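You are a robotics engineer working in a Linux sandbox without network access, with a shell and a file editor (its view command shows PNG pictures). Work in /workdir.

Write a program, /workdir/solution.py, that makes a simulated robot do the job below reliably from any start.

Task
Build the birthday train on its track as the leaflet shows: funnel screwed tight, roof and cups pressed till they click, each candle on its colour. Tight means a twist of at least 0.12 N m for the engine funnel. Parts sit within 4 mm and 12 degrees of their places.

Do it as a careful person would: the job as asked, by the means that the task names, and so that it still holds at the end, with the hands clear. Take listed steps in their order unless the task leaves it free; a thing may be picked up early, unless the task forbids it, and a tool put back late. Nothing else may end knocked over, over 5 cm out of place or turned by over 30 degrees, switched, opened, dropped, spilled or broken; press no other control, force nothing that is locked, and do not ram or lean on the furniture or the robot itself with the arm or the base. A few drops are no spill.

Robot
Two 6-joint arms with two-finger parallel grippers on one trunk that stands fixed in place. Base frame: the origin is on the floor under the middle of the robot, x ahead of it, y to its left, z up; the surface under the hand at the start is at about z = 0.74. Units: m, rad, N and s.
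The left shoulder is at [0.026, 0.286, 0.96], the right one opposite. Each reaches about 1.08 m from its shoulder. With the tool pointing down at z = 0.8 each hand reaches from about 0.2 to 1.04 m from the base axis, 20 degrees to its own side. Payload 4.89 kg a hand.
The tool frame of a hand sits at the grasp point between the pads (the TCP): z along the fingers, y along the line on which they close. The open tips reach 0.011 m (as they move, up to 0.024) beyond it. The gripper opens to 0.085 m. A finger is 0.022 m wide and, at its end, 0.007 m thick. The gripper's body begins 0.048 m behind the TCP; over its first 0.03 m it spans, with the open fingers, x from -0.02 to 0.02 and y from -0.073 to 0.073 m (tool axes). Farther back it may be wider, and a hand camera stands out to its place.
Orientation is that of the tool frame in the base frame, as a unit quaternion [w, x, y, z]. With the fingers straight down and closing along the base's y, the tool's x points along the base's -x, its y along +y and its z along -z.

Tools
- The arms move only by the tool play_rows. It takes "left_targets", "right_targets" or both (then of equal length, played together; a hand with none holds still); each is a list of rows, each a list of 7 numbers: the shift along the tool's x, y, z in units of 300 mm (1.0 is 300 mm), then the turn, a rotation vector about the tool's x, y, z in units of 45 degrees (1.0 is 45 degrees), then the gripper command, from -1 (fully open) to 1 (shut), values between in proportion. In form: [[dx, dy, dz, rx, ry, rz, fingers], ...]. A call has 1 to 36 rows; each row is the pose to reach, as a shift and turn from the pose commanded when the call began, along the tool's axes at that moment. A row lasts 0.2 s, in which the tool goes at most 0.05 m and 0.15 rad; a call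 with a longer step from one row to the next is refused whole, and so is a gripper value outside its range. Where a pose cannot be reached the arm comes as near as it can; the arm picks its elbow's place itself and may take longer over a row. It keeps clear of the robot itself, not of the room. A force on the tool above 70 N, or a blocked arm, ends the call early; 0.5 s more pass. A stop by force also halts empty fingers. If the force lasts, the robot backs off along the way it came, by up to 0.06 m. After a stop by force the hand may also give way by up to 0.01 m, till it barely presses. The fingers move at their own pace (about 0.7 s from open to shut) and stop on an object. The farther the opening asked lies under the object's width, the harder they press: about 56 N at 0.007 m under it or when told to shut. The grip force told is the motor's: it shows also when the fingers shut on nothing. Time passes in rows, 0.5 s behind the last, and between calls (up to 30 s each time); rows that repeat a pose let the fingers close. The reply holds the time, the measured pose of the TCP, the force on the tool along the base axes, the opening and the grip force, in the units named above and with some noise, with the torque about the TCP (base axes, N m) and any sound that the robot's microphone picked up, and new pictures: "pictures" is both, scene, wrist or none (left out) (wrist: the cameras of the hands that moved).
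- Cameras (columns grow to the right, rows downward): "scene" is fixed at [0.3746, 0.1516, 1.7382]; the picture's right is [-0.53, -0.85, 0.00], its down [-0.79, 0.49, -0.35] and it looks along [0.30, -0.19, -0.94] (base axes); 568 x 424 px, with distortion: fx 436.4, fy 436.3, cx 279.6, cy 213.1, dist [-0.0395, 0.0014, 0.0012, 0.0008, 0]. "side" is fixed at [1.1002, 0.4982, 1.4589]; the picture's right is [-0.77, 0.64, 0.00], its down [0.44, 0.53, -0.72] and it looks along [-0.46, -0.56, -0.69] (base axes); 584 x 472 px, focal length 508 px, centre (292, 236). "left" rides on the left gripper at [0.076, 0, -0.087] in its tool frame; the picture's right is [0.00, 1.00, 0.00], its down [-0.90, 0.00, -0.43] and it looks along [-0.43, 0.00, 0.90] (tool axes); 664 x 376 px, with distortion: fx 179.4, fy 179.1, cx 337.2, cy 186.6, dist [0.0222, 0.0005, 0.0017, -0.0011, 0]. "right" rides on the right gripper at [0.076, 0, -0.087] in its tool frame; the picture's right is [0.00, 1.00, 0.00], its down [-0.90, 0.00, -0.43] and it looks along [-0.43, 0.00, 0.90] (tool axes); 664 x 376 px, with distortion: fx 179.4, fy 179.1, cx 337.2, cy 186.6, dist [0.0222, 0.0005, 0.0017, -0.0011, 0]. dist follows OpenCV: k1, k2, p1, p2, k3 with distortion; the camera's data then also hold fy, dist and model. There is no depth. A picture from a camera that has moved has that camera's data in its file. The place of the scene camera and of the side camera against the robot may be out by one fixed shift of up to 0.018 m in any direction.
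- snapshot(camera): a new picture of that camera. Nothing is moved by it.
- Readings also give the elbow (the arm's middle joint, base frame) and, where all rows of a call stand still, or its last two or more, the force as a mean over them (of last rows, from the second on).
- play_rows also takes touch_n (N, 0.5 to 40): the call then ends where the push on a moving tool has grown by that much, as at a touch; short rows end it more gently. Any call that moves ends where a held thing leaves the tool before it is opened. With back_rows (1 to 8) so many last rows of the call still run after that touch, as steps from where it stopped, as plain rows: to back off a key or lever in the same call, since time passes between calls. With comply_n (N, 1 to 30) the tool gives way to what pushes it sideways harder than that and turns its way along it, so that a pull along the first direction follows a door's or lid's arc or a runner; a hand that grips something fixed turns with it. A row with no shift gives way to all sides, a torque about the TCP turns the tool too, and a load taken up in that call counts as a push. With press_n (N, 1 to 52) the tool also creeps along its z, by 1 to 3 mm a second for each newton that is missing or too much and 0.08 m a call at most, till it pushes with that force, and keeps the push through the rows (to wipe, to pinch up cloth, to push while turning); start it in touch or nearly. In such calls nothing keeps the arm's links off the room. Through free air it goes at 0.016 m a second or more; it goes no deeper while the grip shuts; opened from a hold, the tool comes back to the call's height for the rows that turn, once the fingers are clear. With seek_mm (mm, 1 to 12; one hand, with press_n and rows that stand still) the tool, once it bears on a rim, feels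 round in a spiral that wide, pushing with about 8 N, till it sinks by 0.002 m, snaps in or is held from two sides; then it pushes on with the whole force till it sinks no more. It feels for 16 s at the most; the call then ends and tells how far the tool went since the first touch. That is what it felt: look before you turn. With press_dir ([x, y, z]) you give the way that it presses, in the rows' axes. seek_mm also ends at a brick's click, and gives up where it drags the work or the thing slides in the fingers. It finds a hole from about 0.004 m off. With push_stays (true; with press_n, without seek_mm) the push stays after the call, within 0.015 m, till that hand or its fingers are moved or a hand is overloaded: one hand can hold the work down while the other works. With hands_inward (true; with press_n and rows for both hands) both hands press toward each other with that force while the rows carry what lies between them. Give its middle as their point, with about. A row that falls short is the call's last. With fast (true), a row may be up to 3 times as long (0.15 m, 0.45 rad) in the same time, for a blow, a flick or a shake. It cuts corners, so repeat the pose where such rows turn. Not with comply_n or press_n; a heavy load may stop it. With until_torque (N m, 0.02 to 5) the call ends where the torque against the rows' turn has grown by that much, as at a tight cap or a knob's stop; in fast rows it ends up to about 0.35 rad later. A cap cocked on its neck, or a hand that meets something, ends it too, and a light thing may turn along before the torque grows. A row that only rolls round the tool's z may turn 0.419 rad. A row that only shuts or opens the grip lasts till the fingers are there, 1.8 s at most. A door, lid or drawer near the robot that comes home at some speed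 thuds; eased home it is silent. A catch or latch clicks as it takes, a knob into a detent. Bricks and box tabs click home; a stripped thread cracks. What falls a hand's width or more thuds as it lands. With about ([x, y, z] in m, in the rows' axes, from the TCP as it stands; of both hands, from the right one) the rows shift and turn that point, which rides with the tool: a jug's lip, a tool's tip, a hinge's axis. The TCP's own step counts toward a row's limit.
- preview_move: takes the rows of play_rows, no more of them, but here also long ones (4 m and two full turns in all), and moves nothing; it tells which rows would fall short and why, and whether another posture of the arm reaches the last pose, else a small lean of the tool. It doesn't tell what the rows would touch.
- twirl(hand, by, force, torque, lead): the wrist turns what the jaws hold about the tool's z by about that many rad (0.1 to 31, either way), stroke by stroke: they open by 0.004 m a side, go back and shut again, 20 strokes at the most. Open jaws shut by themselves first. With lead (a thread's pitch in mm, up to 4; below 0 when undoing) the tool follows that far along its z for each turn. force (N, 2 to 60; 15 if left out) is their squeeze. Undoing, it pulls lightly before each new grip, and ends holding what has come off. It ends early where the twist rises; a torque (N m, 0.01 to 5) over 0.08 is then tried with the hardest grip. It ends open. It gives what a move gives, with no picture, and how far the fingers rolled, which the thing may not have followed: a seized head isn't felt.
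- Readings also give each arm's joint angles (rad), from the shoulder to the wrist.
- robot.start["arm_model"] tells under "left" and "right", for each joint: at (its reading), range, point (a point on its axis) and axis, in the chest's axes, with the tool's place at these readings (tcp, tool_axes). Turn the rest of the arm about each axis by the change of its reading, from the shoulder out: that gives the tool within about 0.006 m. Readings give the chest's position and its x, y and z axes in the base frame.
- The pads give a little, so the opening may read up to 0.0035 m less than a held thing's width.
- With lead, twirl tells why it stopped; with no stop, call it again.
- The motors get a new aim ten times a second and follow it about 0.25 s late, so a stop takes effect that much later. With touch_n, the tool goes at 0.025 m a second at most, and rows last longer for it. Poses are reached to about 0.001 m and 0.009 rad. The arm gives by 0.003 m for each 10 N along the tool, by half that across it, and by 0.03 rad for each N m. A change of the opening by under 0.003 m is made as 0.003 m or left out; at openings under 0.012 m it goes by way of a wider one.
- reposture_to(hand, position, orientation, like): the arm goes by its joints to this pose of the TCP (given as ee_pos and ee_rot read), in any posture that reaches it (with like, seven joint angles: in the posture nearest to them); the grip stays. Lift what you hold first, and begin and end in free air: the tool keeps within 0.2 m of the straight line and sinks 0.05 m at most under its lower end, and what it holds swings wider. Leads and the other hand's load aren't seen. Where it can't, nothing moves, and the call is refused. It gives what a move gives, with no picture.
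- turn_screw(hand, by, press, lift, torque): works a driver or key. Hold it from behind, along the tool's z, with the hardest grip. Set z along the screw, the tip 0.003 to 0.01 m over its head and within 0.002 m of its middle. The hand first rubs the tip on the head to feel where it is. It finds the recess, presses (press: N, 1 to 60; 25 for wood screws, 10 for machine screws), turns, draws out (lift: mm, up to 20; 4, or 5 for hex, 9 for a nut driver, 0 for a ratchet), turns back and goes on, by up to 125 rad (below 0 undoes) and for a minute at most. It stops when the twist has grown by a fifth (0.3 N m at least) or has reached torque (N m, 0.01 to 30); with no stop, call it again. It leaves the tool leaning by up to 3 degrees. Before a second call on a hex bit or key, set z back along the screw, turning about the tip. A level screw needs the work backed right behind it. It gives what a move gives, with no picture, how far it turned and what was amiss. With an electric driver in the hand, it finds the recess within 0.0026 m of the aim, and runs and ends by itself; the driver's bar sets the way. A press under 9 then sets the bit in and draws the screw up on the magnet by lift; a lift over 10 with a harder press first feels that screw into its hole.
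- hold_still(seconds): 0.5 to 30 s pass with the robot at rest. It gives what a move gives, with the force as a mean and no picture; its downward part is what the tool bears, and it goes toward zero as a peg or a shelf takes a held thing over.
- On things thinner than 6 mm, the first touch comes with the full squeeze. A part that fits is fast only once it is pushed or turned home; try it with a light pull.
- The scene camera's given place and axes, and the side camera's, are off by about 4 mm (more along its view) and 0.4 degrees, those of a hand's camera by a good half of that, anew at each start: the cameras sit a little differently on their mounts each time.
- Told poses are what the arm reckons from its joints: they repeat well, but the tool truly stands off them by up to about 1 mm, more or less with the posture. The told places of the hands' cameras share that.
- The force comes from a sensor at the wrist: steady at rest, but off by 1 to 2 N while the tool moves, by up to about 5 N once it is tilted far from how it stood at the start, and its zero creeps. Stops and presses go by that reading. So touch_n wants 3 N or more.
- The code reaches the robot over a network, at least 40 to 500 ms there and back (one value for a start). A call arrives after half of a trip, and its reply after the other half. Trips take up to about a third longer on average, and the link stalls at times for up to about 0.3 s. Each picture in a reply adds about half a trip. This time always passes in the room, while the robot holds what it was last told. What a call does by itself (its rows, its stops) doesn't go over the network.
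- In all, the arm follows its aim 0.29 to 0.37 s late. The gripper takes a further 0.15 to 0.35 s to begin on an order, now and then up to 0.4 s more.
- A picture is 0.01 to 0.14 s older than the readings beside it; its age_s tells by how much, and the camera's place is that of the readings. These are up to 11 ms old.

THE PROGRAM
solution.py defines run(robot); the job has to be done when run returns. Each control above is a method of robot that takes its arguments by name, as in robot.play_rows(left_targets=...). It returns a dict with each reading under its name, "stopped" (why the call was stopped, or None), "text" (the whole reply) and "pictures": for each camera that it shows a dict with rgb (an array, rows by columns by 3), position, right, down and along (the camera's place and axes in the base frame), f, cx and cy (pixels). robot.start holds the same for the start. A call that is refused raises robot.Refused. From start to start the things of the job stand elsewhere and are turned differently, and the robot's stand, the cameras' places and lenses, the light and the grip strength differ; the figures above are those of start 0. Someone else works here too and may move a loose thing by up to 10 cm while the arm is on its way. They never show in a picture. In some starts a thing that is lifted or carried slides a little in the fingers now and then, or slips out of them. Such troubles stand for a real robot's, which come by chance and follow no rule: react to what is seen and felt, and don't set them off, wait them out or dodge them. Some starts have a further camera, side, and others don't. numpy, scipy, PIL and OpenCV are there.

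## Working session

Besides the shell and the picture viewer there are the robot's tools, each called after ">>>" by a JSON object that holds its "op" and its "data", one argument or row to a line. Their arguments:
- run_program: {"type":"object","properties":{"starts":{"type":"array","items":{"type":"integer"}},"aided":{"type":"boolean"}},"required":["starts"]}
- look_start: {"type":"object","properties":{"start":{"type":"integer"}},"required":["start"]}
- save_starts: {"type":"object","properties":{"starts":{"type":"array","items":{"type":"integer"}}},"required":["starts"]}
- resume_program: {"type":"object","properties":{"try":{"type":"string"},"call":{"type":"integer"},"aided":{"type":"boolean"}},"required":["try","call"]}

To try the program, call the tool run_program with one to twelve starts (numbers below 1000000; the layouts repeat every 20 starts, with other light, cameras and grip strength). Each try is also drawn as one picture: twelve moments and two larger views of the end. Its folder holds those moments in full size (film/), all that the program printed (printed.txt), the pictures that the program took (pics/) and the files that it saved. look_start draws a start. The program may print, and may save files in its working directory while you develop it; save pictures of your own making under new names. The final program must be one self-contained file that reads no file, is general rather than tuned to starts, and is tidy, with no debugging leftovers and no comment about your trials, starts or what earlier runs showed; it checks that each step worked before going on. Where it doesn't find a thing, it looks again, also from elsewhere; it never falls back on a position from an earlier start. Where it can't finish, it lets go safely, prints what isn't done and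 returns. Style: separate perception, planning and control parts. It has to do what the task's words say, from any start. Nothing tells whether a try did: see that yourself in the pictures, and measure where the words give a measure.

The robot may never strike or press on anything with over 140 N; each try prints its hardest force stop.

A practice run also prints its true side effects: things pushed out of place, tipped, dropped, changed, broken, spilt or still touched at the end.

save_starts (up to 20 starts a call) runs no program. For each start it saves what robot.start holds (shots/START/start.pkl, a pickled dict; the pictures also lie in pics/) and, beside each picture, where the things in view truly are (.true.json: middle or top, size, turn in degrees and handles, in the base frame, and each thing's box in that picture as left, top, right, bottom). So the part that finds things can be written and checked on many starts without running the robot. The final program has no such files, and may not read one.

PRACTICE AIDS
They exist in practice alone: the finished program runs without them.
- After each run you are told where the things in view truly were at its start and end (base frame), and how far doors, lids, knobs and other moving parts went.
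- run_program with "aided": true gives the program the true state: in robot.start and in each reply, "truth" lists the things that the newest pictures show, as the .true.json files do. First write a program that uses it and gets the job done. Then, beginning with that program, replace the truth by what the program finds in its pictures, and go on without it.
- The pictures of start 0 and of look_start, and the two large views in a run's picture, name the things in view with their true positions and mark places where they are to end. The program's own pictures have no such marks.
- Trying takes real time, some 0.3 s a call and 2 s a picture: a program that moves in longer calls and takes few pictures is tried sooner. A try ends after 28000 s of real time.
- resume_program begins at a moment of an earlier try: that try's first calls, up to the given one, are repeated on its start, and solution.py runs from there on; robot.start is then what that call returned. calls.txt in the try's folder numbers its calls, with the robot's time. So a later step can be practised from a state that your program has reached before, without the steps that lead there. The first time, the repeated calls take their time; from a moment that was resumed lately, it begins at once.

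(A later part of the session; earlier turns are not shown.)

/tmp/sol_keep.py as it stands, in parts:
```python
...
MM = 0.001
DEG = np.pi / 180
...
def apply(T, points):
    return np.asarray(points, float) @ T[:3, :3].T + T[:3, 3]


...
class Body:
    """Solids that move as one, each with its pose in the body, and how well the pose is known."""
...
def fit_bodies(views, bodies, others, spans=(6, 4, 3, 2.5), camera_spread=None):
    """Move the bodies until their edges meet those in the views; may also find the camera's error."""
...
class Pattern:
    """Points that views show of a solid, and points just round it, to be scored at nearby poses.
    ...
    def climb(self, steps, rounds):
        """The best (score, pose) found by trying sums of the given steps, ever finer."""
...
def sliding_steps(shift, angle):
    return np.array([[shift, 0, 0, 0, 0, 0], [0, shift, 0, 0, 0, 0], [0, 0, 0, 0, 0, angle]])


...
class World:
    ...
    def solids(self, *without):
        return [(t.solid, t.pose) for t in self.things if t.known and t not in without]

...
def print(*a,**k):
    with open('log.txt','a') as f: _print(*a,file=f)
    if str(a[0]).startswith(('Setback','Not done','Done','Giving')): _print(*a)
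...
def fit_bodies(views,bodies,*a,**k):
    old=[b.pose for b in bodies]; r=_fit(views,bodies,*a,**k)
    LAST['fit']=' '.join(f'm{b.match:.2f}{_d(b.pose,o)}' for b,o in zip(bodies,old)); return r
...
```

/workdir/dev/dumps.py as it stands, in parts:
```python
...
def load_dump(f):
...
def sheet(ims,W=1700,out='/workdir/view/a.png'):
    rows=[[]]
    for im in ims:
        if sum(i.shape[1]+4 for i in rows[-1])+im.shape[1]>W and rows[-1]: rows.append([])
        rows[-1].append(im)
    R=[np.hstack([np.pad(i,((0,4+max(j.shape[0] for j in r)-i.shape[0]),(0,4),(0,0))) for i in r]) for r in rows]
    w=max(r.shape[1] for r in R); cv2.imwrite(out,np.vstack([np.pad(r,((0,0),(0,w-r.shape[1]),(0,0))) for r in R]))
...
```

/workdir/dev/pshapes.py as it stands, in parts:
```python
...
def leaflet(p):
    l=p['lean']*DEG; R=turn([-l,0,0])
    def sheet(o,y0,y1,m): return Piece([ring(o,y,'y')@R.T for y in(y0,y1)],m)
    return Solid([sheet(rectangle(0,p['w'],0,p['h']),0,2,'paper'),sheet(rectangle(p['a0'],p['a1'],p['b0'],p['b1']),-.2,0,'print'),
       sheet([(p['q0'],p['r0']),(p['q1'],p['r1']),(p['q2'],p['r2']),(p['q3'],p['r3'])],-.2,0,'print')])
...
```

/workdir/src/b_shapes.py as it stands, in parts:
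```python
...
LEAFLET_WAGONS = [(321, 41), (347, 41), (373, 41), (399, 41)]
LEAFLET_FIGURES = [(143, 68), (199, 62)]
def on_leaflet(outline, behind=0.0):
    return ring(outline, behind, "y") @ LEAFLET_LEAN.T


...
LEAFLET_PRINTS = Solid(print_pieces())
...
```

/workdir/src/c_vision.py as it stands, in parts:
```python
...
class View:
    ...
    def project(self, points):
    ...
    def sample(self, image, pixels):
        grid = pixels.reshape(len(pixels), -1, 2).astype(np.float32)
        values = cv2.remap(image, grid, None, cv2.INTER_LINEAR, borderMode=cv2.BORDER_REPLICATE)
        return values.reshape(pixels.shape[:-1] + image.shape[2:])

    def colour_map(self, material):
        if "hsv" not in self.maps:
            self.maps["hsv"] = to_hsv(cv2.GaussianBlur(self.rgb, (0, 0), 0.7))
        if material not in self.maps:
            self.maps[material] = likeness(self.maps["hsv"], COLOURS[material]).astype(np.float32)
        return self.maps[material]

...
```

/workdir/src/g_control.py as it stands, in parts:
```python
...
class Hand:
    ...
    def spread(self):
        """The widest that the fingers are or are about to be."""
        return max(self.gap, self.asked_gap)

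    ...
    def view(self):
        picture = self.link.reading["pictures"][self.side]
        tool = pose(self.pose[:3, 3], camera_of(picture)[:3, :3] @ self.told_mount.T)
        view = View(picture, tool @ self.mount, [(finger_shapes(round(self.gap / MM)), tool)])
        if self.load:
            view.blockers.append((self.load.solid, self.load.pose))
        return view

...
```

```bash
cd /workdir; head -24 runs/038_start93/log.txt | cut -c1-200; ls runs/038_start93/pics | head -30; grep -h LEAF runs/03[18]*/log.txt runs/02[67]*/log.txt | cut -c1-200 | sed 's/(.*) m/ m/' | awk '{print $NF="",$0}' | head -3; cat src/e_world.py
```

```text
    rack candle rack (0.761 0.384 0.740) 0.50 0.04
    rack candle rack (0.720 -0.322 0.740) 0.80 0.67
    rack candle rack (0.627 -0.675 0.740) 0.78 0.00
    rack candle rack (0.725 -0.326 0.740) 0.64 0.37
    rack candle rack (0.774 0.352 0.740) 0.74 0.01
    rack candle rack (0.724 -0.326 0.740) 0.71 0.74
    rack candle rack (0.706 -0.834 0.740) 0.57 0.00
    rack figure rack (0.763 0.371 0.740) 0.61 0.60
    rack figure rack (0.632 -0.655 0.740) 0.69 0.00
    rack figure rack (0.419 0.287 0.740) 0.43 -0.00
    rack figure rack (0.436 0.291 0.740) 0.44 0.00
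    rack figure rack (0.766 0.370 0.740) 0.80 0.78
SURVEY missing []
CAL right yellow wagon m0.88(-0.14 0.73 -0.51)(-0.01 -0.01 -0.72) (0.84 -3.13 -0.75)(-0.26 0.18 -0.12)
CAL left teal wagon m0.85(0.72 -0.95 0.15)(-0.01 0.00 2.51) (-1.98 0.47 2.96)(-0.23 -0.16 -0.00)
LEAF None m0.89(-5.39 -2.94 4.98)(1.22 -0.33 1.26)
LEAF None m0.88(-4.63 -0.10 4.95)(1.05 -0.45 0.92)
LEAF None m0.91(-2.72 -1.66 3.19)(1.06 -0.25 0.99)
Setback: the leaflet cannot be read
  SETBACK call 23 t 82.9 [('left', None, '(0.790 0.071 0.948)', 0.0853, 0.085), ('right', None, '(0.421 -0.520 1.070)', 0.0853, 0.085)] 
SURVEY missing []
CAL right yellow wagon m0.89(0.19 -0.12 -0.37)(-0.01 -0.02 -0.34) (0.24 0.20 0.19)(0.04 -0.07 -0.04)
CAL left teal wagon m0.85(0.12 -0.09 -0.08)(0.01 -0.00 0.01) (-0.21 0.54 -0.19)(0.08 0.03 0.03)
LEAF None m0.89(-5.92 -2.36 5.23)(1.23 -0.32 1.27)
000_left.json
000_left.png
000_right.json
000_right.png
000_scene.json
000_scene.png
000_side.json
000_side.png
002_left.json
002_left.png
003_left.json
003_left.png
005_left.json
005_left.png
008_right.json
008_right.png
009_right.json
009_right.png
010_right.json
010_right.png
012_right.json
012_right.png
013_right.json
013_right.png
014_right.json
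014_right.png
016_right.json
016_right.png
021_left.json
021_left.png
 LEAF [('pink', 'teal', 'yellow', 'purple'), ('orange', 'green')] m0.90(-3.30 -1.62 2.78)(1.12 0.16 
 LEAF [('pink', 'teal', 'yellow', 'purple'), ('orange', 'green')] m0.89(-3.05 -2.33 2.25)(0.87 0.02 
 LEAF [('pink', 'teal', 'yellow', 'purple'), ('orange', 'green')] m0.88(-1.05 -0.53 2.38)(0.92 -0.24 


# =============================================================================
# Perception: the things on the table
# =============================================================================

FOUND, PRESENT, GLIMPSED = 0.58, 0.42, 0.3
MATCHED, WELL_MATCHED, RECOGNISED = 0.42, 0.62, 1.25
ON_TABLE, IN_HOLE, ANYHOW = spread(5, 0.6, 0.4, 6), spread(3, 0.6, 0.3, 4), spread(6, 6, 12, 12)
ROUGHLY, IN_SEAT, ASKEW = spread(8, 0.6, 0.1, 6), spread(2, 1.5, 3, 5), spread(2, 1, 1.5, 3)
CAMERA_SPREAD = np.repeat([2.5 * MM, 0.3 * DEG], 3)
STEADY_GRIP, SLID_GRIP, SWUNG_GRIP = (np.array([0.4 * MM, 0.3 * MM, slide * MM, 0.5 * DEG, swing * DEG, 0.4 * DEG])
                                      for slide, swing in ((0.4, 0.5), (3, 0.5), (3, 8)))


class Thing:
    """One thing; its pose is kept relative to its `base`, which is a thing, a hand or None."""

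    def __init__(self, name, kind):
        self.name, self.kind, self.solid = name, kind, kind.solid
        self.base = self.local = self.last_seen = None
        self.firm = False

    @property
    def pose(self):
        return self.local if self.base is None else self.base.pose @ self.local

    @property
    def known(self):
        return self.local is not None and (self.base is None or self.base.known)

    @property
    def middle(self):
        return apply(self.pose, self.solid.centre)

    @property
    def is_askew(self):
        return self.base is None and (self.pose[2, 2] < 0.98 or self.pose[2, 3] > TABLE_Z + 6 * MM)

    def put(self, T, base=None):
        self.base, self.local = base, T if base is None else inverse(base.pose) @ T

    def forget(self):
        if self.known:
            self.last_seen = self.middle
        self.base = self.local = None

    def body(self, T, uncertainty, *frame):
        return Body([(self.solid, np.eye(4))], T, uncertainty, *frame)


def standing_fit(thing, views, others):
    """Fit a thing that stands about where it is believed to; it may lean, or face the other way."""
    upright, shift = (IN_HOLE, 2 * MM) if thing.base else (ON_TABLE, 4 * MM)
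    likely = [thing.pose] + [by_colours(views[-1:], thing.solid, thing.pose @ facing, others, shift)
                             for facing in thing.kind.facings]
    around = [shifted(likely[1], (x, y, 0)) for x, y in arc((0, 0), 5 * MM, 0, 300, 6)]
    body = best_fit(views, [thing.body(T, upright) for T in likely], others)
    if body.match < WELL_MATCHED:
        body = best_fit(views, [thing.body(T, upright) for T in [body.pose] + around], others)
    if body.match < WELL_MATCHED:
        leaning = best_fit(views, [thing.body(T, ANYHOW) for T in [body.pose] + likely], others)
        body = leaning if leaning.match > body.match + 0.1 else body
    return body


def merit_of(body, views, others):
    """How well edges and colours bear out a loose body, less a penalty if it floats or is sunk in the table."""
    solid = body.members[0][0]
    height = lowest(solid, body.pose) - TABLE_Z
    floats = height > 3 * MM and not touches(solid, body.pose, others, 3 * MM)
    return body.match + Pattern(views, solid, body.pose, others).score() - 0.3 * floats - 50 * max(-height - 2 * MM, 0)


class World:
    """All things of the kit, and where they are believed to be."""

    def __init__(self):
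        self.track, self.leaflet = Thing("track", TRACK), Thing("leaflet", LEAFLET)
        self.chassis, self.boiler, self.cab = Thing("chassis", CHASSIS), Thing("boiler", BOILER), Thing("cab", CAB)
        self.roof, self.funnel = Thing("roof", ROOF), Thing("funnel", FUNNEL)
        self.wagons = {colour: Thing(f"{colour} wagon", kind) for colour, kind in WAGONS.items()}
        self.candles = {colour: Thing(f"{colour} candle", kind) for colour, kind in CANDLES.items()}
        self.cups = [Thing(f"cup {k + 1}", CUP) for k in range(4)]
        self.figures = {"orange": Thing("sun", SUN), "green": Thing("number", NUMBER)}
        self.racks = {Thing("candle rack", CANDLE_RACK): (list(self.candles.values()), CANDLE_HOLES),
                      Thing("figure rack", FIGURE_RACK): (list(self.figures.values()), FIGURE_HOLES)}
        self.things = [self.track, self.leaflet, *self.racks, self.chassis, *self.wagons.values(), self.boiler,
                       self.cab, self.roof, *self.figures.values(), *self.candles.values(), *self.cups, self.funnel]

    def solids(self, *without):
        return [(t.solid, t.pose) for t in self.things if t.known and t not in without]

    def missing(self):
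        return [t for t in self.things if not t.known]

    def firm_group(self, thing):
        """The lowest thing that this one is firmly joined to, and all that is firm on that."""
        while thing.firm:
            thing = thing.base
        group = [thing]
        for member in group:
            group += [t for t in self.things if t.firm and t.base is member]
        return group

    def find_missing(self, views):
        """Search the views for all unknown things, large ones first."""
        racked = [*self.candles.values(), *self.figures.values()]
        for thing in self.things:
            if not thing.known:
                find = (self.find_leaflet if thing is self.leaflet else self.find_rack if thing in self.racks
                        else self.find_in_rack if thing in racked else self.find_on_table)
                find(thing, views)

    def find_on_table(self, thing, views):
        kind, others = thing.kind, self.solids(thing)
        guesses = [(view, T) for view in views for spot in blobs(view, kind, others)
                   for T in poses_at(kind, np.eye(4), spot)]
        score, T = best_match(thing.solid, guesses, others)
        if score > FOUND:
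            thing.put(T)
        return thing.known

    def sightings(self, thing, views, middle, reach):
        """Spots where the views show a lost thing's colour, and no other thing that has moved there."""
        for view in views:
            self.refresh(view)
        return stray_spots(views, thing.kind, self.solids(thing), middle, reach, reach / 50)

    def find_close(self, thing, views, spot):
        """Find a thing in its rack, or else in any attitude, from close views all round a spot."""
        if self.find_in_rack(thing, views) and not self.measure_loose(thing, views):
            thing.forget()
        return thing.known or self.find_anyhow(thing, views, spot)

    def find_anyhow(self, thing, views, spot):
        others = self.solids(thing)
        for centre in stray_spots(views, thing.kind, others, spot, 0.05, 3 * MM)[:1]:
            poses = likely_poses(thing.kind, views, others, centre)
            upright = [pose(T[:3, 3] * (1, 1, 0) + TABLE_Z * UP, turn_onto(T[:3, 2], UP) @ T[:3, :3])
                       for T in poses if T[2, 2] > 0.9 and T[2, 3] < TABLE_Z + 6 * MM]
            bodies = [thing.body(T, ON_TABLE) for T in upright] + [thing.body(T, ANYHOW) for T in poses]
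            for body in bodies:
                fit_bodies(views, [body], others, (9, 6, 4, 3, 2.5))
            merits = [merit_of(body, views, others) + 0.1 * (k < len(upright)) for k, body in enumerate(bodies)]
            log("anyhow", thing, views, bodies, merits, spot, self)
            if max(merits, default=0) > RECOGNISED:
                thing.put(thing.kind.settled(bodies[np.argmax(merits)].pose))
        return thing.known

    def find_rack(self, rack, views):
        """The racks look alike, so each is told by what stands in it."""
        inside = [thing for thing in self.racks[rack][0] if thing.local is None or thing.base is rack]
        others, matches = self.solids(rack), []
        for view in views:
            for spot in blobs(view, rack.kind, others):
                score, T = best_match(rack.solid, [(view, T) for T in poses_at(rack.kind, np.eye(4), spot)], others)
                if score > PRESENT:
                    filled = np.mean([self.in_holes(thing, rack, T, [view])[0] for thing in inside] or [score])
                    log("rack", rack, T, score, filled)
                    matches += [(score + filled, T)] if filled > GLIMPSED else []
        if matches:
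            rack.put(max(matches, key=lambda match: match[0])[1])
            for thing in inside:
                self.find_in_rack(thing, views)
        return rack.known

    def in_holes(self, thing, rack, rack_pose, views):
        """The best (score, pose) of a thing in the holes of a rack."""
        others = self.solids(thing, rack, *self.racks[rack][0]) + [(rack.solid, rack_pose)]
        poses = [rack_pose @ at(*hole) @ facing for hole in self.racks[rack][1] for facing in thing.kind.facings]
        patterns = [Pattern([view], thing.solid, T, others) for view in views for T in poses]
        climbs = [(p.climb(sliding_steps(3 * MM, 0)[:2], 4)[0], p.pose) for p in patterns if p.visible > 0.4]
        return max(climbs, key=lambda pair: pair[0], default=(0.0, None))

    def find_in_rack(self, thing, views):
        for rack, (contents, _) in self.racks.items():
            if thing in contents and rack.known:
                score, T = self.in_holes(thing, rack, rack.pose, views)
                if score > PRESENT:
                    thing.put(T, rack)
        return thing.known

    def find_leaflet(self, leaflet, views):
        """The leaflet stands somewhere behind the track and faces it."""
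        if not self.track.known:
            return
        guesses = [self.track.pose @ pose((x * MM, y * MM, 0), turn_z(yaw * DEG))
                   for x in range(-160, 161, 40) for y in (80, 130, 180) for yaw in (-10, 0, 10)]
        view = max(views, key=lambda v: Pattern([v], LEAFLET_PRINTS, guesses[len(guesses) // 2]).area)
        score, T = best_match(LEAFLET_PRINTS, [(view, T) for T in guesses], self.solids())
        if score > FOUND:
            leaflet.put(T)

    def read_leaflet(self, view):
        """The wagons' and the figures' colours from front to rear, or None if they are not clear."""
        T = Pattern([view], LEAFLET_PRINTS, self.leaflet.pose).climb(sliding_steps(6 * MM, 2 * DEG), 12)[1]
        body = Body([(LEAFLET_PRINTS, np.eye(4))], T, spread(8, 1, 0.3, 3))
        fit_bodies([view], [body], self.solids(self.leaflet), spans=(9, 6, 4))
        window = np.mgrid[-8:9:2, -4:5:2].reshape(2, -1).T
        orders = []
        for colours, spots in ((self.wagons, LEAFLET_WAGONS), (self.figures, LEAFLET_FIGURES)):
            pixels = view.project(apply(body.pose, np.array([on_leaflet(window + spot) for spot in spots]) * MM))
            share = {colour: view.sample(view.colour_map(colour), pixels).mean(1) for colour in colours}
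            ranked = sorted((sum(share[c][k] for k, c in enumerate(order)), order)
                            for order in itertools.permutations(colours))
            if ranked[-1][0] - ranked[-2][0] < 0.15:
                return None
            orders.append(ranked[-1][1])
        self.leaflet.put(body.pose)
        return orders

    def refresh(self, view):
        """Forget the loose things that a view shows to be gone, and search it for them."""
        gone = []
        for thing in self.things:
            if thing.known and thing.base is None and thing is not self.leaflet:
                pattern = Pattern([view], thing.solid, thing.pose, self.solids(thing), 18)
                if pattern.visible > 0.6 and pattern.area > 120:
                    if pattern.climb(sliding_steps(3 * MM, 4 * DEG), 3)[0] < PRESENT:
                        gone.append((thing, thing.pose))
        for thing, old_pose in gone:
            thing.forget()
            if not (self.find_rack if thing in self.racks else self.find_on_table)(thing, [view]):
                thing.put(old_pose)

    def camera_error(self, thing, views):
        """The error of the camera that took views from all round a thing, or None if the thing is not seen."""
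        others = self.solids(thing)
        body = thing.body(by_colours(views, thing.solid, thing.pose, others), ROUGHLY)
        error = fit_bodies(views, [body], others, (12, 12, 9, 7, 5, 4, 3, 2.5), CAMERA_SPREAD)
        if body.match < WELL_MATCHED:
            return None
        thing.put(body.pose)
        return error

    def measure(self, things, views, uncertainty, focus=None):
        """Fit things, each with what is firm on it, to the views; tells whether the first one matched."""
        groups = [self.firm_group(thing) for thing in things]
        others = self.solids(*itertools.chain(*groups))

        def fit(poses):
            fitted = [Body([(t.solid, inverse(g[0].pose) @ t.pose) for t in g], T, uncertainty,
                           focus=focus if g[0] is self.track else None) for g, T in zip(groups, poses)]
            fit_bodies(views, fitted, others)
            return fitted

        bodies = fit([g[0].pose for g in groups])
        if min(body.match for body in bodies) < WELL_MATCHED:
            second = fit([by_colours(views, g[0].solid, g[0].pose, self.solids(g[0])) for g in groups])
            bodies = [b if b.match > a.match + 0.1 else a for a, b in zip(bodies, second)]
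        if bodies[0].match < MATCHED:
            return False
        for group, body in zip(groups, bodies):
            if body.match > 0.33:
                group[0].put(body.pose, group[0].base)
        return True

    def measure_loose(self, thing, views):
        """Measure a thing that is only roughly known; tells whether it was seen."""
        if thing.base in self.racks:
            self.measure_loose(thing.base, views)
        others = self.solids(thing)
        if thing.is_askew:
            T = by_colours(views, thing.solid, thing.pose, others, 2 * MM)
            body = best_fit(views, [thing.body(guess, ASKEW) for guess in (thing.pose, T)], others)
            body.pose = thing.kind.settled(body.pose)
        else:
            body = standing_fit(thing, views, others)
        seen = body.match > MATCHED and not body.is_refuted
        if seen:
            thing.put(body.pose, thing.base)
        return seen

    def measure_held(self, part, view, grasp):
        """Measure how a part sits between the pads; it may have slid down, or swung about their middle.

        The picture of a thin part, which is seen edge on, does not tell that.
        """
        hand, others = part.base, self.solids(part)
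        view.blockers = view.blockers[:1]
        y, pivot = hand.pose[:3, 1], apply(hand.pose, grasp.pivot)
        z = unit(UP - y * y[2])
        axes = np.column_stack([np.cross(y, z), y, z])

        def fit(uncertainty, moves):
            guesses = [nudged(part.pose, np.r_[-slide * MM * z, swing * DEG * y], pivot) for slide, swing in moves]
            return best_fit([view], [part.body(T, uncertainty, axes, pivot) for T in guesses], others)

        body = fit(STEADY_GRIP, [(0, 0)])
        log("fit", body)
        for uncertainty, moves, margin in ((SLID_GRIP, itertools.product((0, 4, 8, 12), [0]), 0.08),
                                           (SWUNG_GRIP, itertools.product((0, 6), (0, -12, 12, -24, 24)), 0.12)):
            if grasp.width > THIN and body.match < 0.78:
                slipped = fit(uncertainty, moves)
                log("refit", slipped)
                body = slipped if slipped.match > max(body.match + margin, MATCHED) else body
        log("inhand", hand, part, body, view, self)
        if not body.is_refuted:
            part.put(body.pose, hand)
        view.blockers.append((part.solid, part.pose))
        return not body.is_refuted

    def sits(self, part, views):
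        """Whether the views show a part where it is believed to sit on its base, which is measured anew."""
        if part.base:
            self.measure([part.base], views, IN_HOLE, part.middle)
        group = self.firm_group(part)
        body = Body([(t.solid, inverse(part.pose) @ t.pose) for t in group], part.pose, IN_SEAT)
        fit_bodies(views, [body], self.solids(*group), (9, 6, 4, 2.5))
        log("placed", part, body, views, self)
        distance = np.linalg.norm(apply(body.pose, part.solid.centre) - part.middle)
        angle = np.linalg.norm(rotvec_of(inverse(part.pose) @ body.pose) * (1, 1, part.kind.turns != ROUND))
        return not body.is_refuted and distance < 3.5 * MM and angle < 8 * DEG
```

```bash
cd /workdir; export OMP_NUM_THREADS=1; sed -n '/^class View/,/^def /p' src/c_vision.py; sed -n 1,40p src/c_vision.py; cat > /tmp/l.py <<'E'
exec(open('/workdir/dev/dumps.py').read())
ims=[]; rows=[]
fs=sorted(glob.glob('runs/038_start93/d*leaf*'))[:3]+sorted(glob.glob('runs/038_start9[24]/d*leaf*'))
for f in fs:
    w,N,views,held=load_dump(f); view=views[0]
    T = Pattern([view], LEAFLET_PRINTS, w.leaflet.pose).climb(sliding_steps(6 * MM, 2 * DEG), 12)[1]
    body = Body([(LEAFLET_PRINTS, np.eye(4))], T, spread(8, 1, 0.3, 3))
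    fit_bodies([view], [body], w.solids(w.leaflet), spans=(9, 6, 4))
    window = np.mgrid[-8:9:2, -4:5:2].reshape(2, -1).T
    im=np.clip(view.rgb[...,::-1]*150,0,255).astype(np.uint8); im=cv2.resize(im,None,fx=3,fy=3,interpolation=cv2.INTER_CUBIC); al=[]
    for colours, spots in ((w.wagons, LEAFLET_WAGONS), (w.figures, LEAFLET_FIGURES)):
        pixels = view.project(apply(body.pose, np.array([on_leaflet(window + spot) for spot in spots]) * MM))
        print(f,{c:view.sample(view.colour_map(c), pixels).mean(1).round(2) for c in colours})
        for p in pixels: 
            cv2.polylines(im,[cv2.convexHull(((p+.5)*3-.5).round().astype(np.int32))],True,(0,0,255)); al.append(p)
    a=np.vstack(al)*3; lo=np.maximum(a.min(0)-70,0).astype(int); hi=(a.max(0)+70).astype(int); ims.append(im[lo[1]:hi[1],lo[0]:hi[0]])
sheet(ims)
E
python /tmp/l.py
```

```text
class View:
    """A picture with its camera; `blockers` are (solid, pose) pairs that ride in front of it."""

    def __init__(self, picture, camera, blockers=()):
        self.camera, self.blockers = camera, list(blockers)
        self.focal = np.array([picture["f"], picture.get("fy", picture["f"])], float)
        self.middle = np.array([picture["cx"], picture["cy"]], float)
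        self.dist = np.array(picture.get("dist", np.zeros(5)), float)
        rgb = np.asarray(picture["rgb"], np.float32)
        self.size = np.array(rgb.shape[1::-1])
        self.rgb = rgb / self.table_colour(rgb)
        self.maps = {}

    def table_colour(self, rgb):
        """The commonest light grey among the pixels that look at the table top."""
        pixels = np.mgrid[0:self.size[0]:6, 0:self.size[1]:6].reshape(2, -1).T
        colours = cv2.blur(rgb, (5, 5))[pixels[:, 1], pixels[:, 0]]
        rays = self.rays(pixels)
        spots = self.on_level(pixels, TABLE_Z)
        grey = (np.ptp(colours, axis=1) < 0.25 * colours.max(1)) & (colours.max(1) > 60)
        on_table = grey & (rays[:, 2] < -0.6) & (np.abs(spots[:, :2] - (0.7, 0)) < 0.5).all(1)
        return np.median(colours[on_table if on_table.sum() > 50 else grey | ~grey.any()], axis=0)

    def project(self, points):
        local = apply(inverse(self.camera), points)
        xy = np.clip(local[..., :2] / np.maximum(local[..., 2:], 1e-4), -3, 3)
        x, y = xy[..., 0], xy[..., 1]
        k1, k2, p1, p2, k3 = self.dist
        r2 = x * x + y * y
        radial = 1 + r2 * (k1 + r2 * (k2 + r2 * k3))
        bent = np.stack([x * radial + 2 * p1 * x * y + p2 * (r2 + 2 * x * x),
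                         y * radial + p1 * (r2 + 2 * y * y) + 2 * p2 * x * y], -1)
        return bent * self.focal + self.middle

    def rays(self, pixels):
        flat = (np.asarray(pixels, float).reshape(-1, 1, 2) - self.middle) / self.focal
        xy = cv2.undistortPoints(flat, np.eye(3), self.dist).reshape(-1, 2)
        return unit(np.column_stack([xy, np.ones(len(xy))])) @ self.camera[:3, :3].T

    def on_level(self, pixels, z):
        rays = self.rays(pixels)
        return self.camera[:3, 3] + rays * ((z - self.camera[2, 3]) / np.minimum(rays[:, 2:], -1e-3))

    def contains(self, pixels, margin=3):
        return ((pixels > margin) & (pixels < self.size - 1 - margin)).all(-1)

    def sample(self, image, pixels):
        grid = pixels.reshape(len(pixels), -1, 2).astype(np.float32)
        values = cv2.remap(image, grid, None, cv2.INTER_LINEAR, borderMode=cv2.BORDER_REPLICATE)
        return values.reshape(pixels.shape[:-1] + image.shape[2:])

    def colour_map(self, material):
        if "hsv" not in self.maps:
            self.maps["hsv"] = to_hsv(cv2.GaussianBlur(self.rgb, (0, 0), 0.7))
        if material not in self.maps:
            self.maps[material] = likeness(self.maps["hsv"], COLOURS[material]).astype(np.float32)
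        return self.maps[material]

    def cast(self, solid, T, rays):
        return solid.cast(apply(inverse(T), self.camera[:3, 3]), rays @ T[:3, :3])

    def first_hit(self, things, rays):
        """Distance and material of the nearest of several (solid, pose) pairs along each ray."""
        depth, material = np.full(len(rays), np.inf), np.full(len(rays), "", "U8")
        for solid, T in things:
            d, m, _ = self.cast(solid, T, rays)
            material = np.where(d < depth, m, material)
            depth = np.minimum(depth, d)
        return depth, material


@dataclass
class Edges:
    """Points on the edges of a solid that a view should show, with the materials on both sides."""
    points: np.ndarray
    across: np.ndarray
    sides: np.ndarray


def visible_edges(view, solid, T, others=(), focus=None, most=300, clear=1.8):


# =============================================================================
# Perception: pictures, colours and model fitting
# =============================================================================

# Hue (degrees) with its tolerance, then the ranges of saturation and of brightness;
# colours are taken relative to the grey table top.
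COLOURS = {
    "red": (356, 10, 0.50, 1.00, 0.25, 1.70),
    "pink": (328, 12, 0.28, 0.70, 0.55, 1.90),
    "purple": (268, 14, 0.35, 0.85, 0.35, 1.60),
    "blue": (212, 10, 0.45, 1.00, 0.25, 1.50),
    "teal": (177, 10, 0.45, 1.00, 0.25, 1.40),
    "green": (132, 14, 0.33, 1.00, 0.25, 1.30),
    "yellow": (46, 5, 0.65, 1.00, 0.50, 1.90),
    "brass": (41, 11, 0.55, 1.00, 0.25, 1.80),
    "orange": (25, 5, 0.72, 1.00, 0.45, 1.90),
    "wood": (34, 6, 0.36, 0.72, 0.35, 1.70),
    "groove": (34, 7, 0.36, 0.80, 0.15, 1.30),
    "maple": (40, 7, 0.25, 0.62, 0.40, 1.70),
    "paper": (0, 180, 0.00, 0.18, 0.65, 2.20),
    "print": (0, 180, 0.33, 1.00, 0.10, 1.60),
    "cream": (50, 25, 0.08, 0.35, 0.60, 1.90),
    "white": (0, 180, 0.00, 0.22, 0.70, 2.20),
    "steel": (0, 180, 0.00, 0.30, 0.40, 1.70),
    "black": (0, 180, 0.00, 0.30, 0.00, 0.50),
    "table": (0, 180, 0.00, 0.14, 0.55, 1.30),
    HOLE: (0, 180, 0.00, 1.00, 0.00, 0.50),
}
PALE = ("paper", "cream", "white", "steel", HOLE)
IN_SHADOW = np.array([1, 1, 1, 1.1, 0.35, 1])
TABLE_AREA = (0.25, -0.70), (1.20, 0.60)
EDGE_NOISE = 1.0


def to_hsv(rgb):
    hsv = cv2.cvtColor(np.ascontiguousarray(rgb, np.float32).reshape(-1, 1, 3), cv2.COLOR_RGB2HSV)
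    return hsv.reshape(rgb.shape)

runs/038_start93/d000_leaf_109.pkl {'pink': array([0.02, 0.  , 0.  , 0.17], dtype=float32), 'teal': array([0.  , 0.03, 0.  , 0.  ], dtype=float32), 'yellow': array([0.  , 0.  , 0.92, 0.  ], dtype=float32), 'purple': array([0., 0., 0., 0.], dtype=float32)}
runs/038_start93/d000_leaf_109.pkl {'orange': array([0.43, 0.  ], dtype=float32), 'green': array([0.  , 0.03], dtype=float32)}
runs/038_start93/d000_leaf_110.pkl {'pink': array([0.12, 0.  , 0.  , 0.2 ], dtype=float32), 'teal': array([0.  , 0.19, 0.  , 0.  ], dtype=float32), 'yellow': array([0.  , 0.  , 0.97, 0.  ], dtype=float32), 'purple': array([0.  , 0.  , 0.  , 0.15], dtype=float32)}
runs/038_start93/d000_leaf_110.pkl {'orange': array([0.46, 0.  ], dtype=float32), 'green': array([0.  , 0.13], dtype=float32)}
runs/038_start93/d000_leaf_111.pkl {'pink': array([0.  , 0.  , 0.  , 0.17], dtype=float32), 'teal': array([0., 0., 0., 0.], dtype=float32), 'yellow': array([0.  , 0.  , 0.87, 0.  ], dtype=float32), 'purple': array([0., 0., 0., 0.], dtype=float32)}
runs/038_start93/d000_leaf_111.pkl {'orange': array([0.38, 0.  ], dtype=float32), 'green': array([0.  , 0.01], dtype=float32)}
runs/038_start92/d000_leaf_22.pkl {'pink': array([0.24, 0.  , 0.  , 0.02], dtype=float32), 'teal': array([0.  , 0.42, 0.  , 0.  ], dtype=float32), 'yellow': array([0.  , 0.  , 0.98, 0.  ], dtype=float32), 'purple': array([0.  , 0.  , 0.  , 0.38], dtype=float32)}
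runs/038_start92/d000_leaf_22.pkl {'orange': array([0.43, 0.  ], dtype=float32), 'green': array([0.  , 0.22], dtype=float32)}
runs/038_start94/d000_leaf_22.pkl {'pink': array([0.22, 0.  , 0.  , 0.01], dtype=float32), 'teal': array([0.  , 0.37, 0.  , 0.  ], dtype=float32), 'yellow': array([0.  , 0.  , 0.99, 0.  ], dtype=float32), 'purple': array([0.  , 0.  , 0.  , 0.38], dtype=float32)}
runs/038_start94/d000_leaf_22.pkl {'orange': array([0.42, 0.  ], dtype=float32), 'green': array([0.  , 0.17], dtype=float32)}
```

View /workdir/view/a.png

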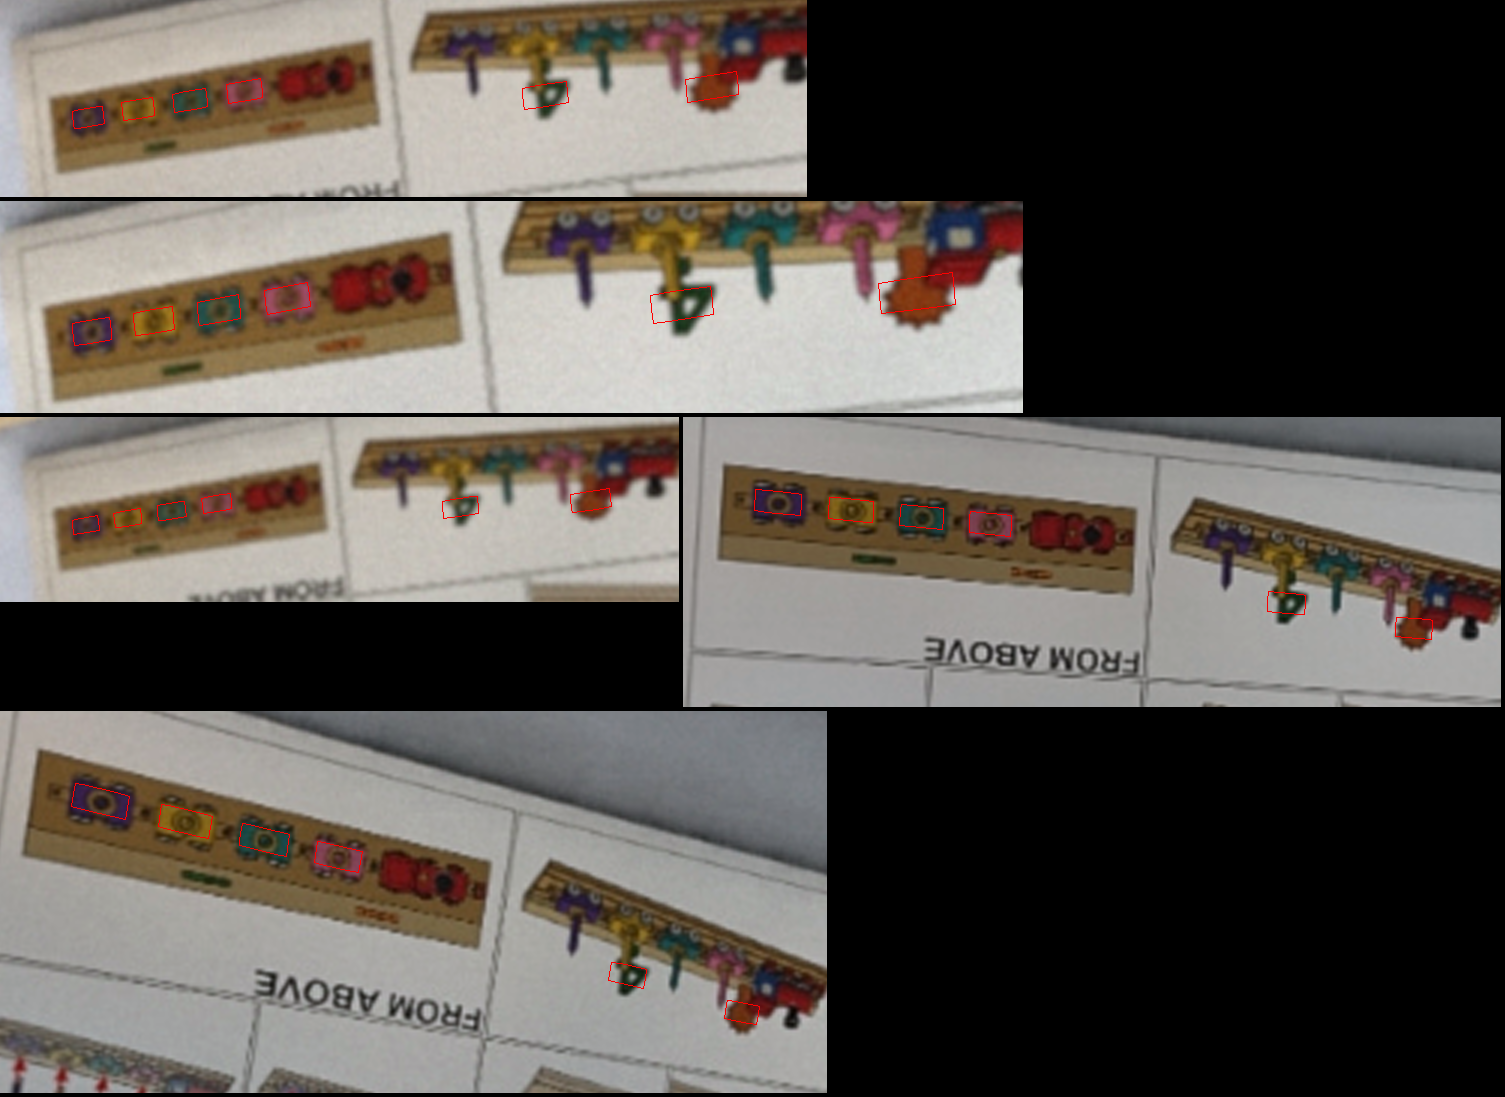

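```bash
cd /workdir && mkdir -p old/v24 && cp src/*.py old/v24/ && wc -l src/*.py && grep -n "leaflet" src/*.py | head -60
```

```text
   270 src/a_geometry.py
    32 src/b1_gripper.py
   198 src/b_shapes.py
   203 src/c_vision.py
   295 src/d_fitting.py
   314 src/e_world.py
   418 src/f_planning.py
   167 src/g_control.py
   479 src/h_job.py
  2376 total
src/a_geometry.py:1:"""Build the birthday train on its track, in the order of the leaflet.
src/b_shapes.py:114:def on_leaflet(outline, behind=0.0):
src/b_shapes.py:119:    """The two large pictures of the finished train, by which the leaflet is found."""
src/b_shapes.py:121:    return [Piece([on_leaflet(outline, -0.2), on_leaflet(outline)], "print") for outline in outlines]
src/b_shapes.py:124:def leaflet_pieces():
src/b_shapes.py:127:    return [Piece([on_leaflet(sheet), on_leaflet(sheet, 15)], "paper"),
src/b_shapes.py:168:LEAFLET = Kind(leaflet_pieces(), "paper")
src/e_world.py:79:        self.track, self.leaflet = Thing("track", TRACK), Thing("leaflet", LEAFLET)
src/e_world.py:88:        self.things = [self.track, self.leaflet, *self.racks, self.chassis, *self.wagons.values(), self.boiler,
src/e_world.py:111:                find = (self.find_leaflet if thing is self.leaflet else self.find_rack if thing in self.racks
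src/e_world.py:184:    def find_leaflet(self, leaflet, views):
src/e_world.py:185:        """The leaflet stands somewhere behind the track and faces it."""
src/e_world.py:193:            leaflet.put(T)
src/e_world.py:195:    def read_leaflet(self, view):
src/e_world.py:197:        T = Pattern([view], LEAFLET_PRINTS, self.leaflet.pose).climb(sliding_steps(6 * MM, 2 * DEG), 12)[1]
src/e_world.py:199:        fit_bodies([view], [body], self.solids(self.leaflet), spans=(9, 6, 4))
src/e_world.py:203:            pixels = view.project(apply(body.pose, np.array([on_leaflet(window + spot) for spot in spots]) * MM))
src/e_world.py:210:        self.leaflet.put(body.pose)
src/e_world.py:217:            if thing.known and thing.base is None and thing is not self.leaflet:
src/f_planning.py:263:    """The steps of the leaflet, in its order."""
src/h_job.py:99:        if not (world.track.known and world.leaflet.known):
src/h_job.py:100:            raise Setback("the track or the leaflet cannot be found")
src/h_job.py:106:            if thing.known and thing is not world.leaflet:
src/h_job.py:127:    def read_leaflet(self):
src/h_job.py:128:        target = apply(self.world.leaflet.pose, on_leaflet([(260, 50)])[0] * MM)
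src/h_job.py:131:            orders = self.world.read_leaflet(view)
src/h_job.py:132:            log("leaflet", view, orders, self.world)
src/h_job.py:135:        raise Setback("the leaflet cannot be read")
src/h_job.py:220:    """Carries out the steps of the leaflet."""
src/h_job.py:238:        return steps_of(self.world, *self.scout.read_leaflet())
```

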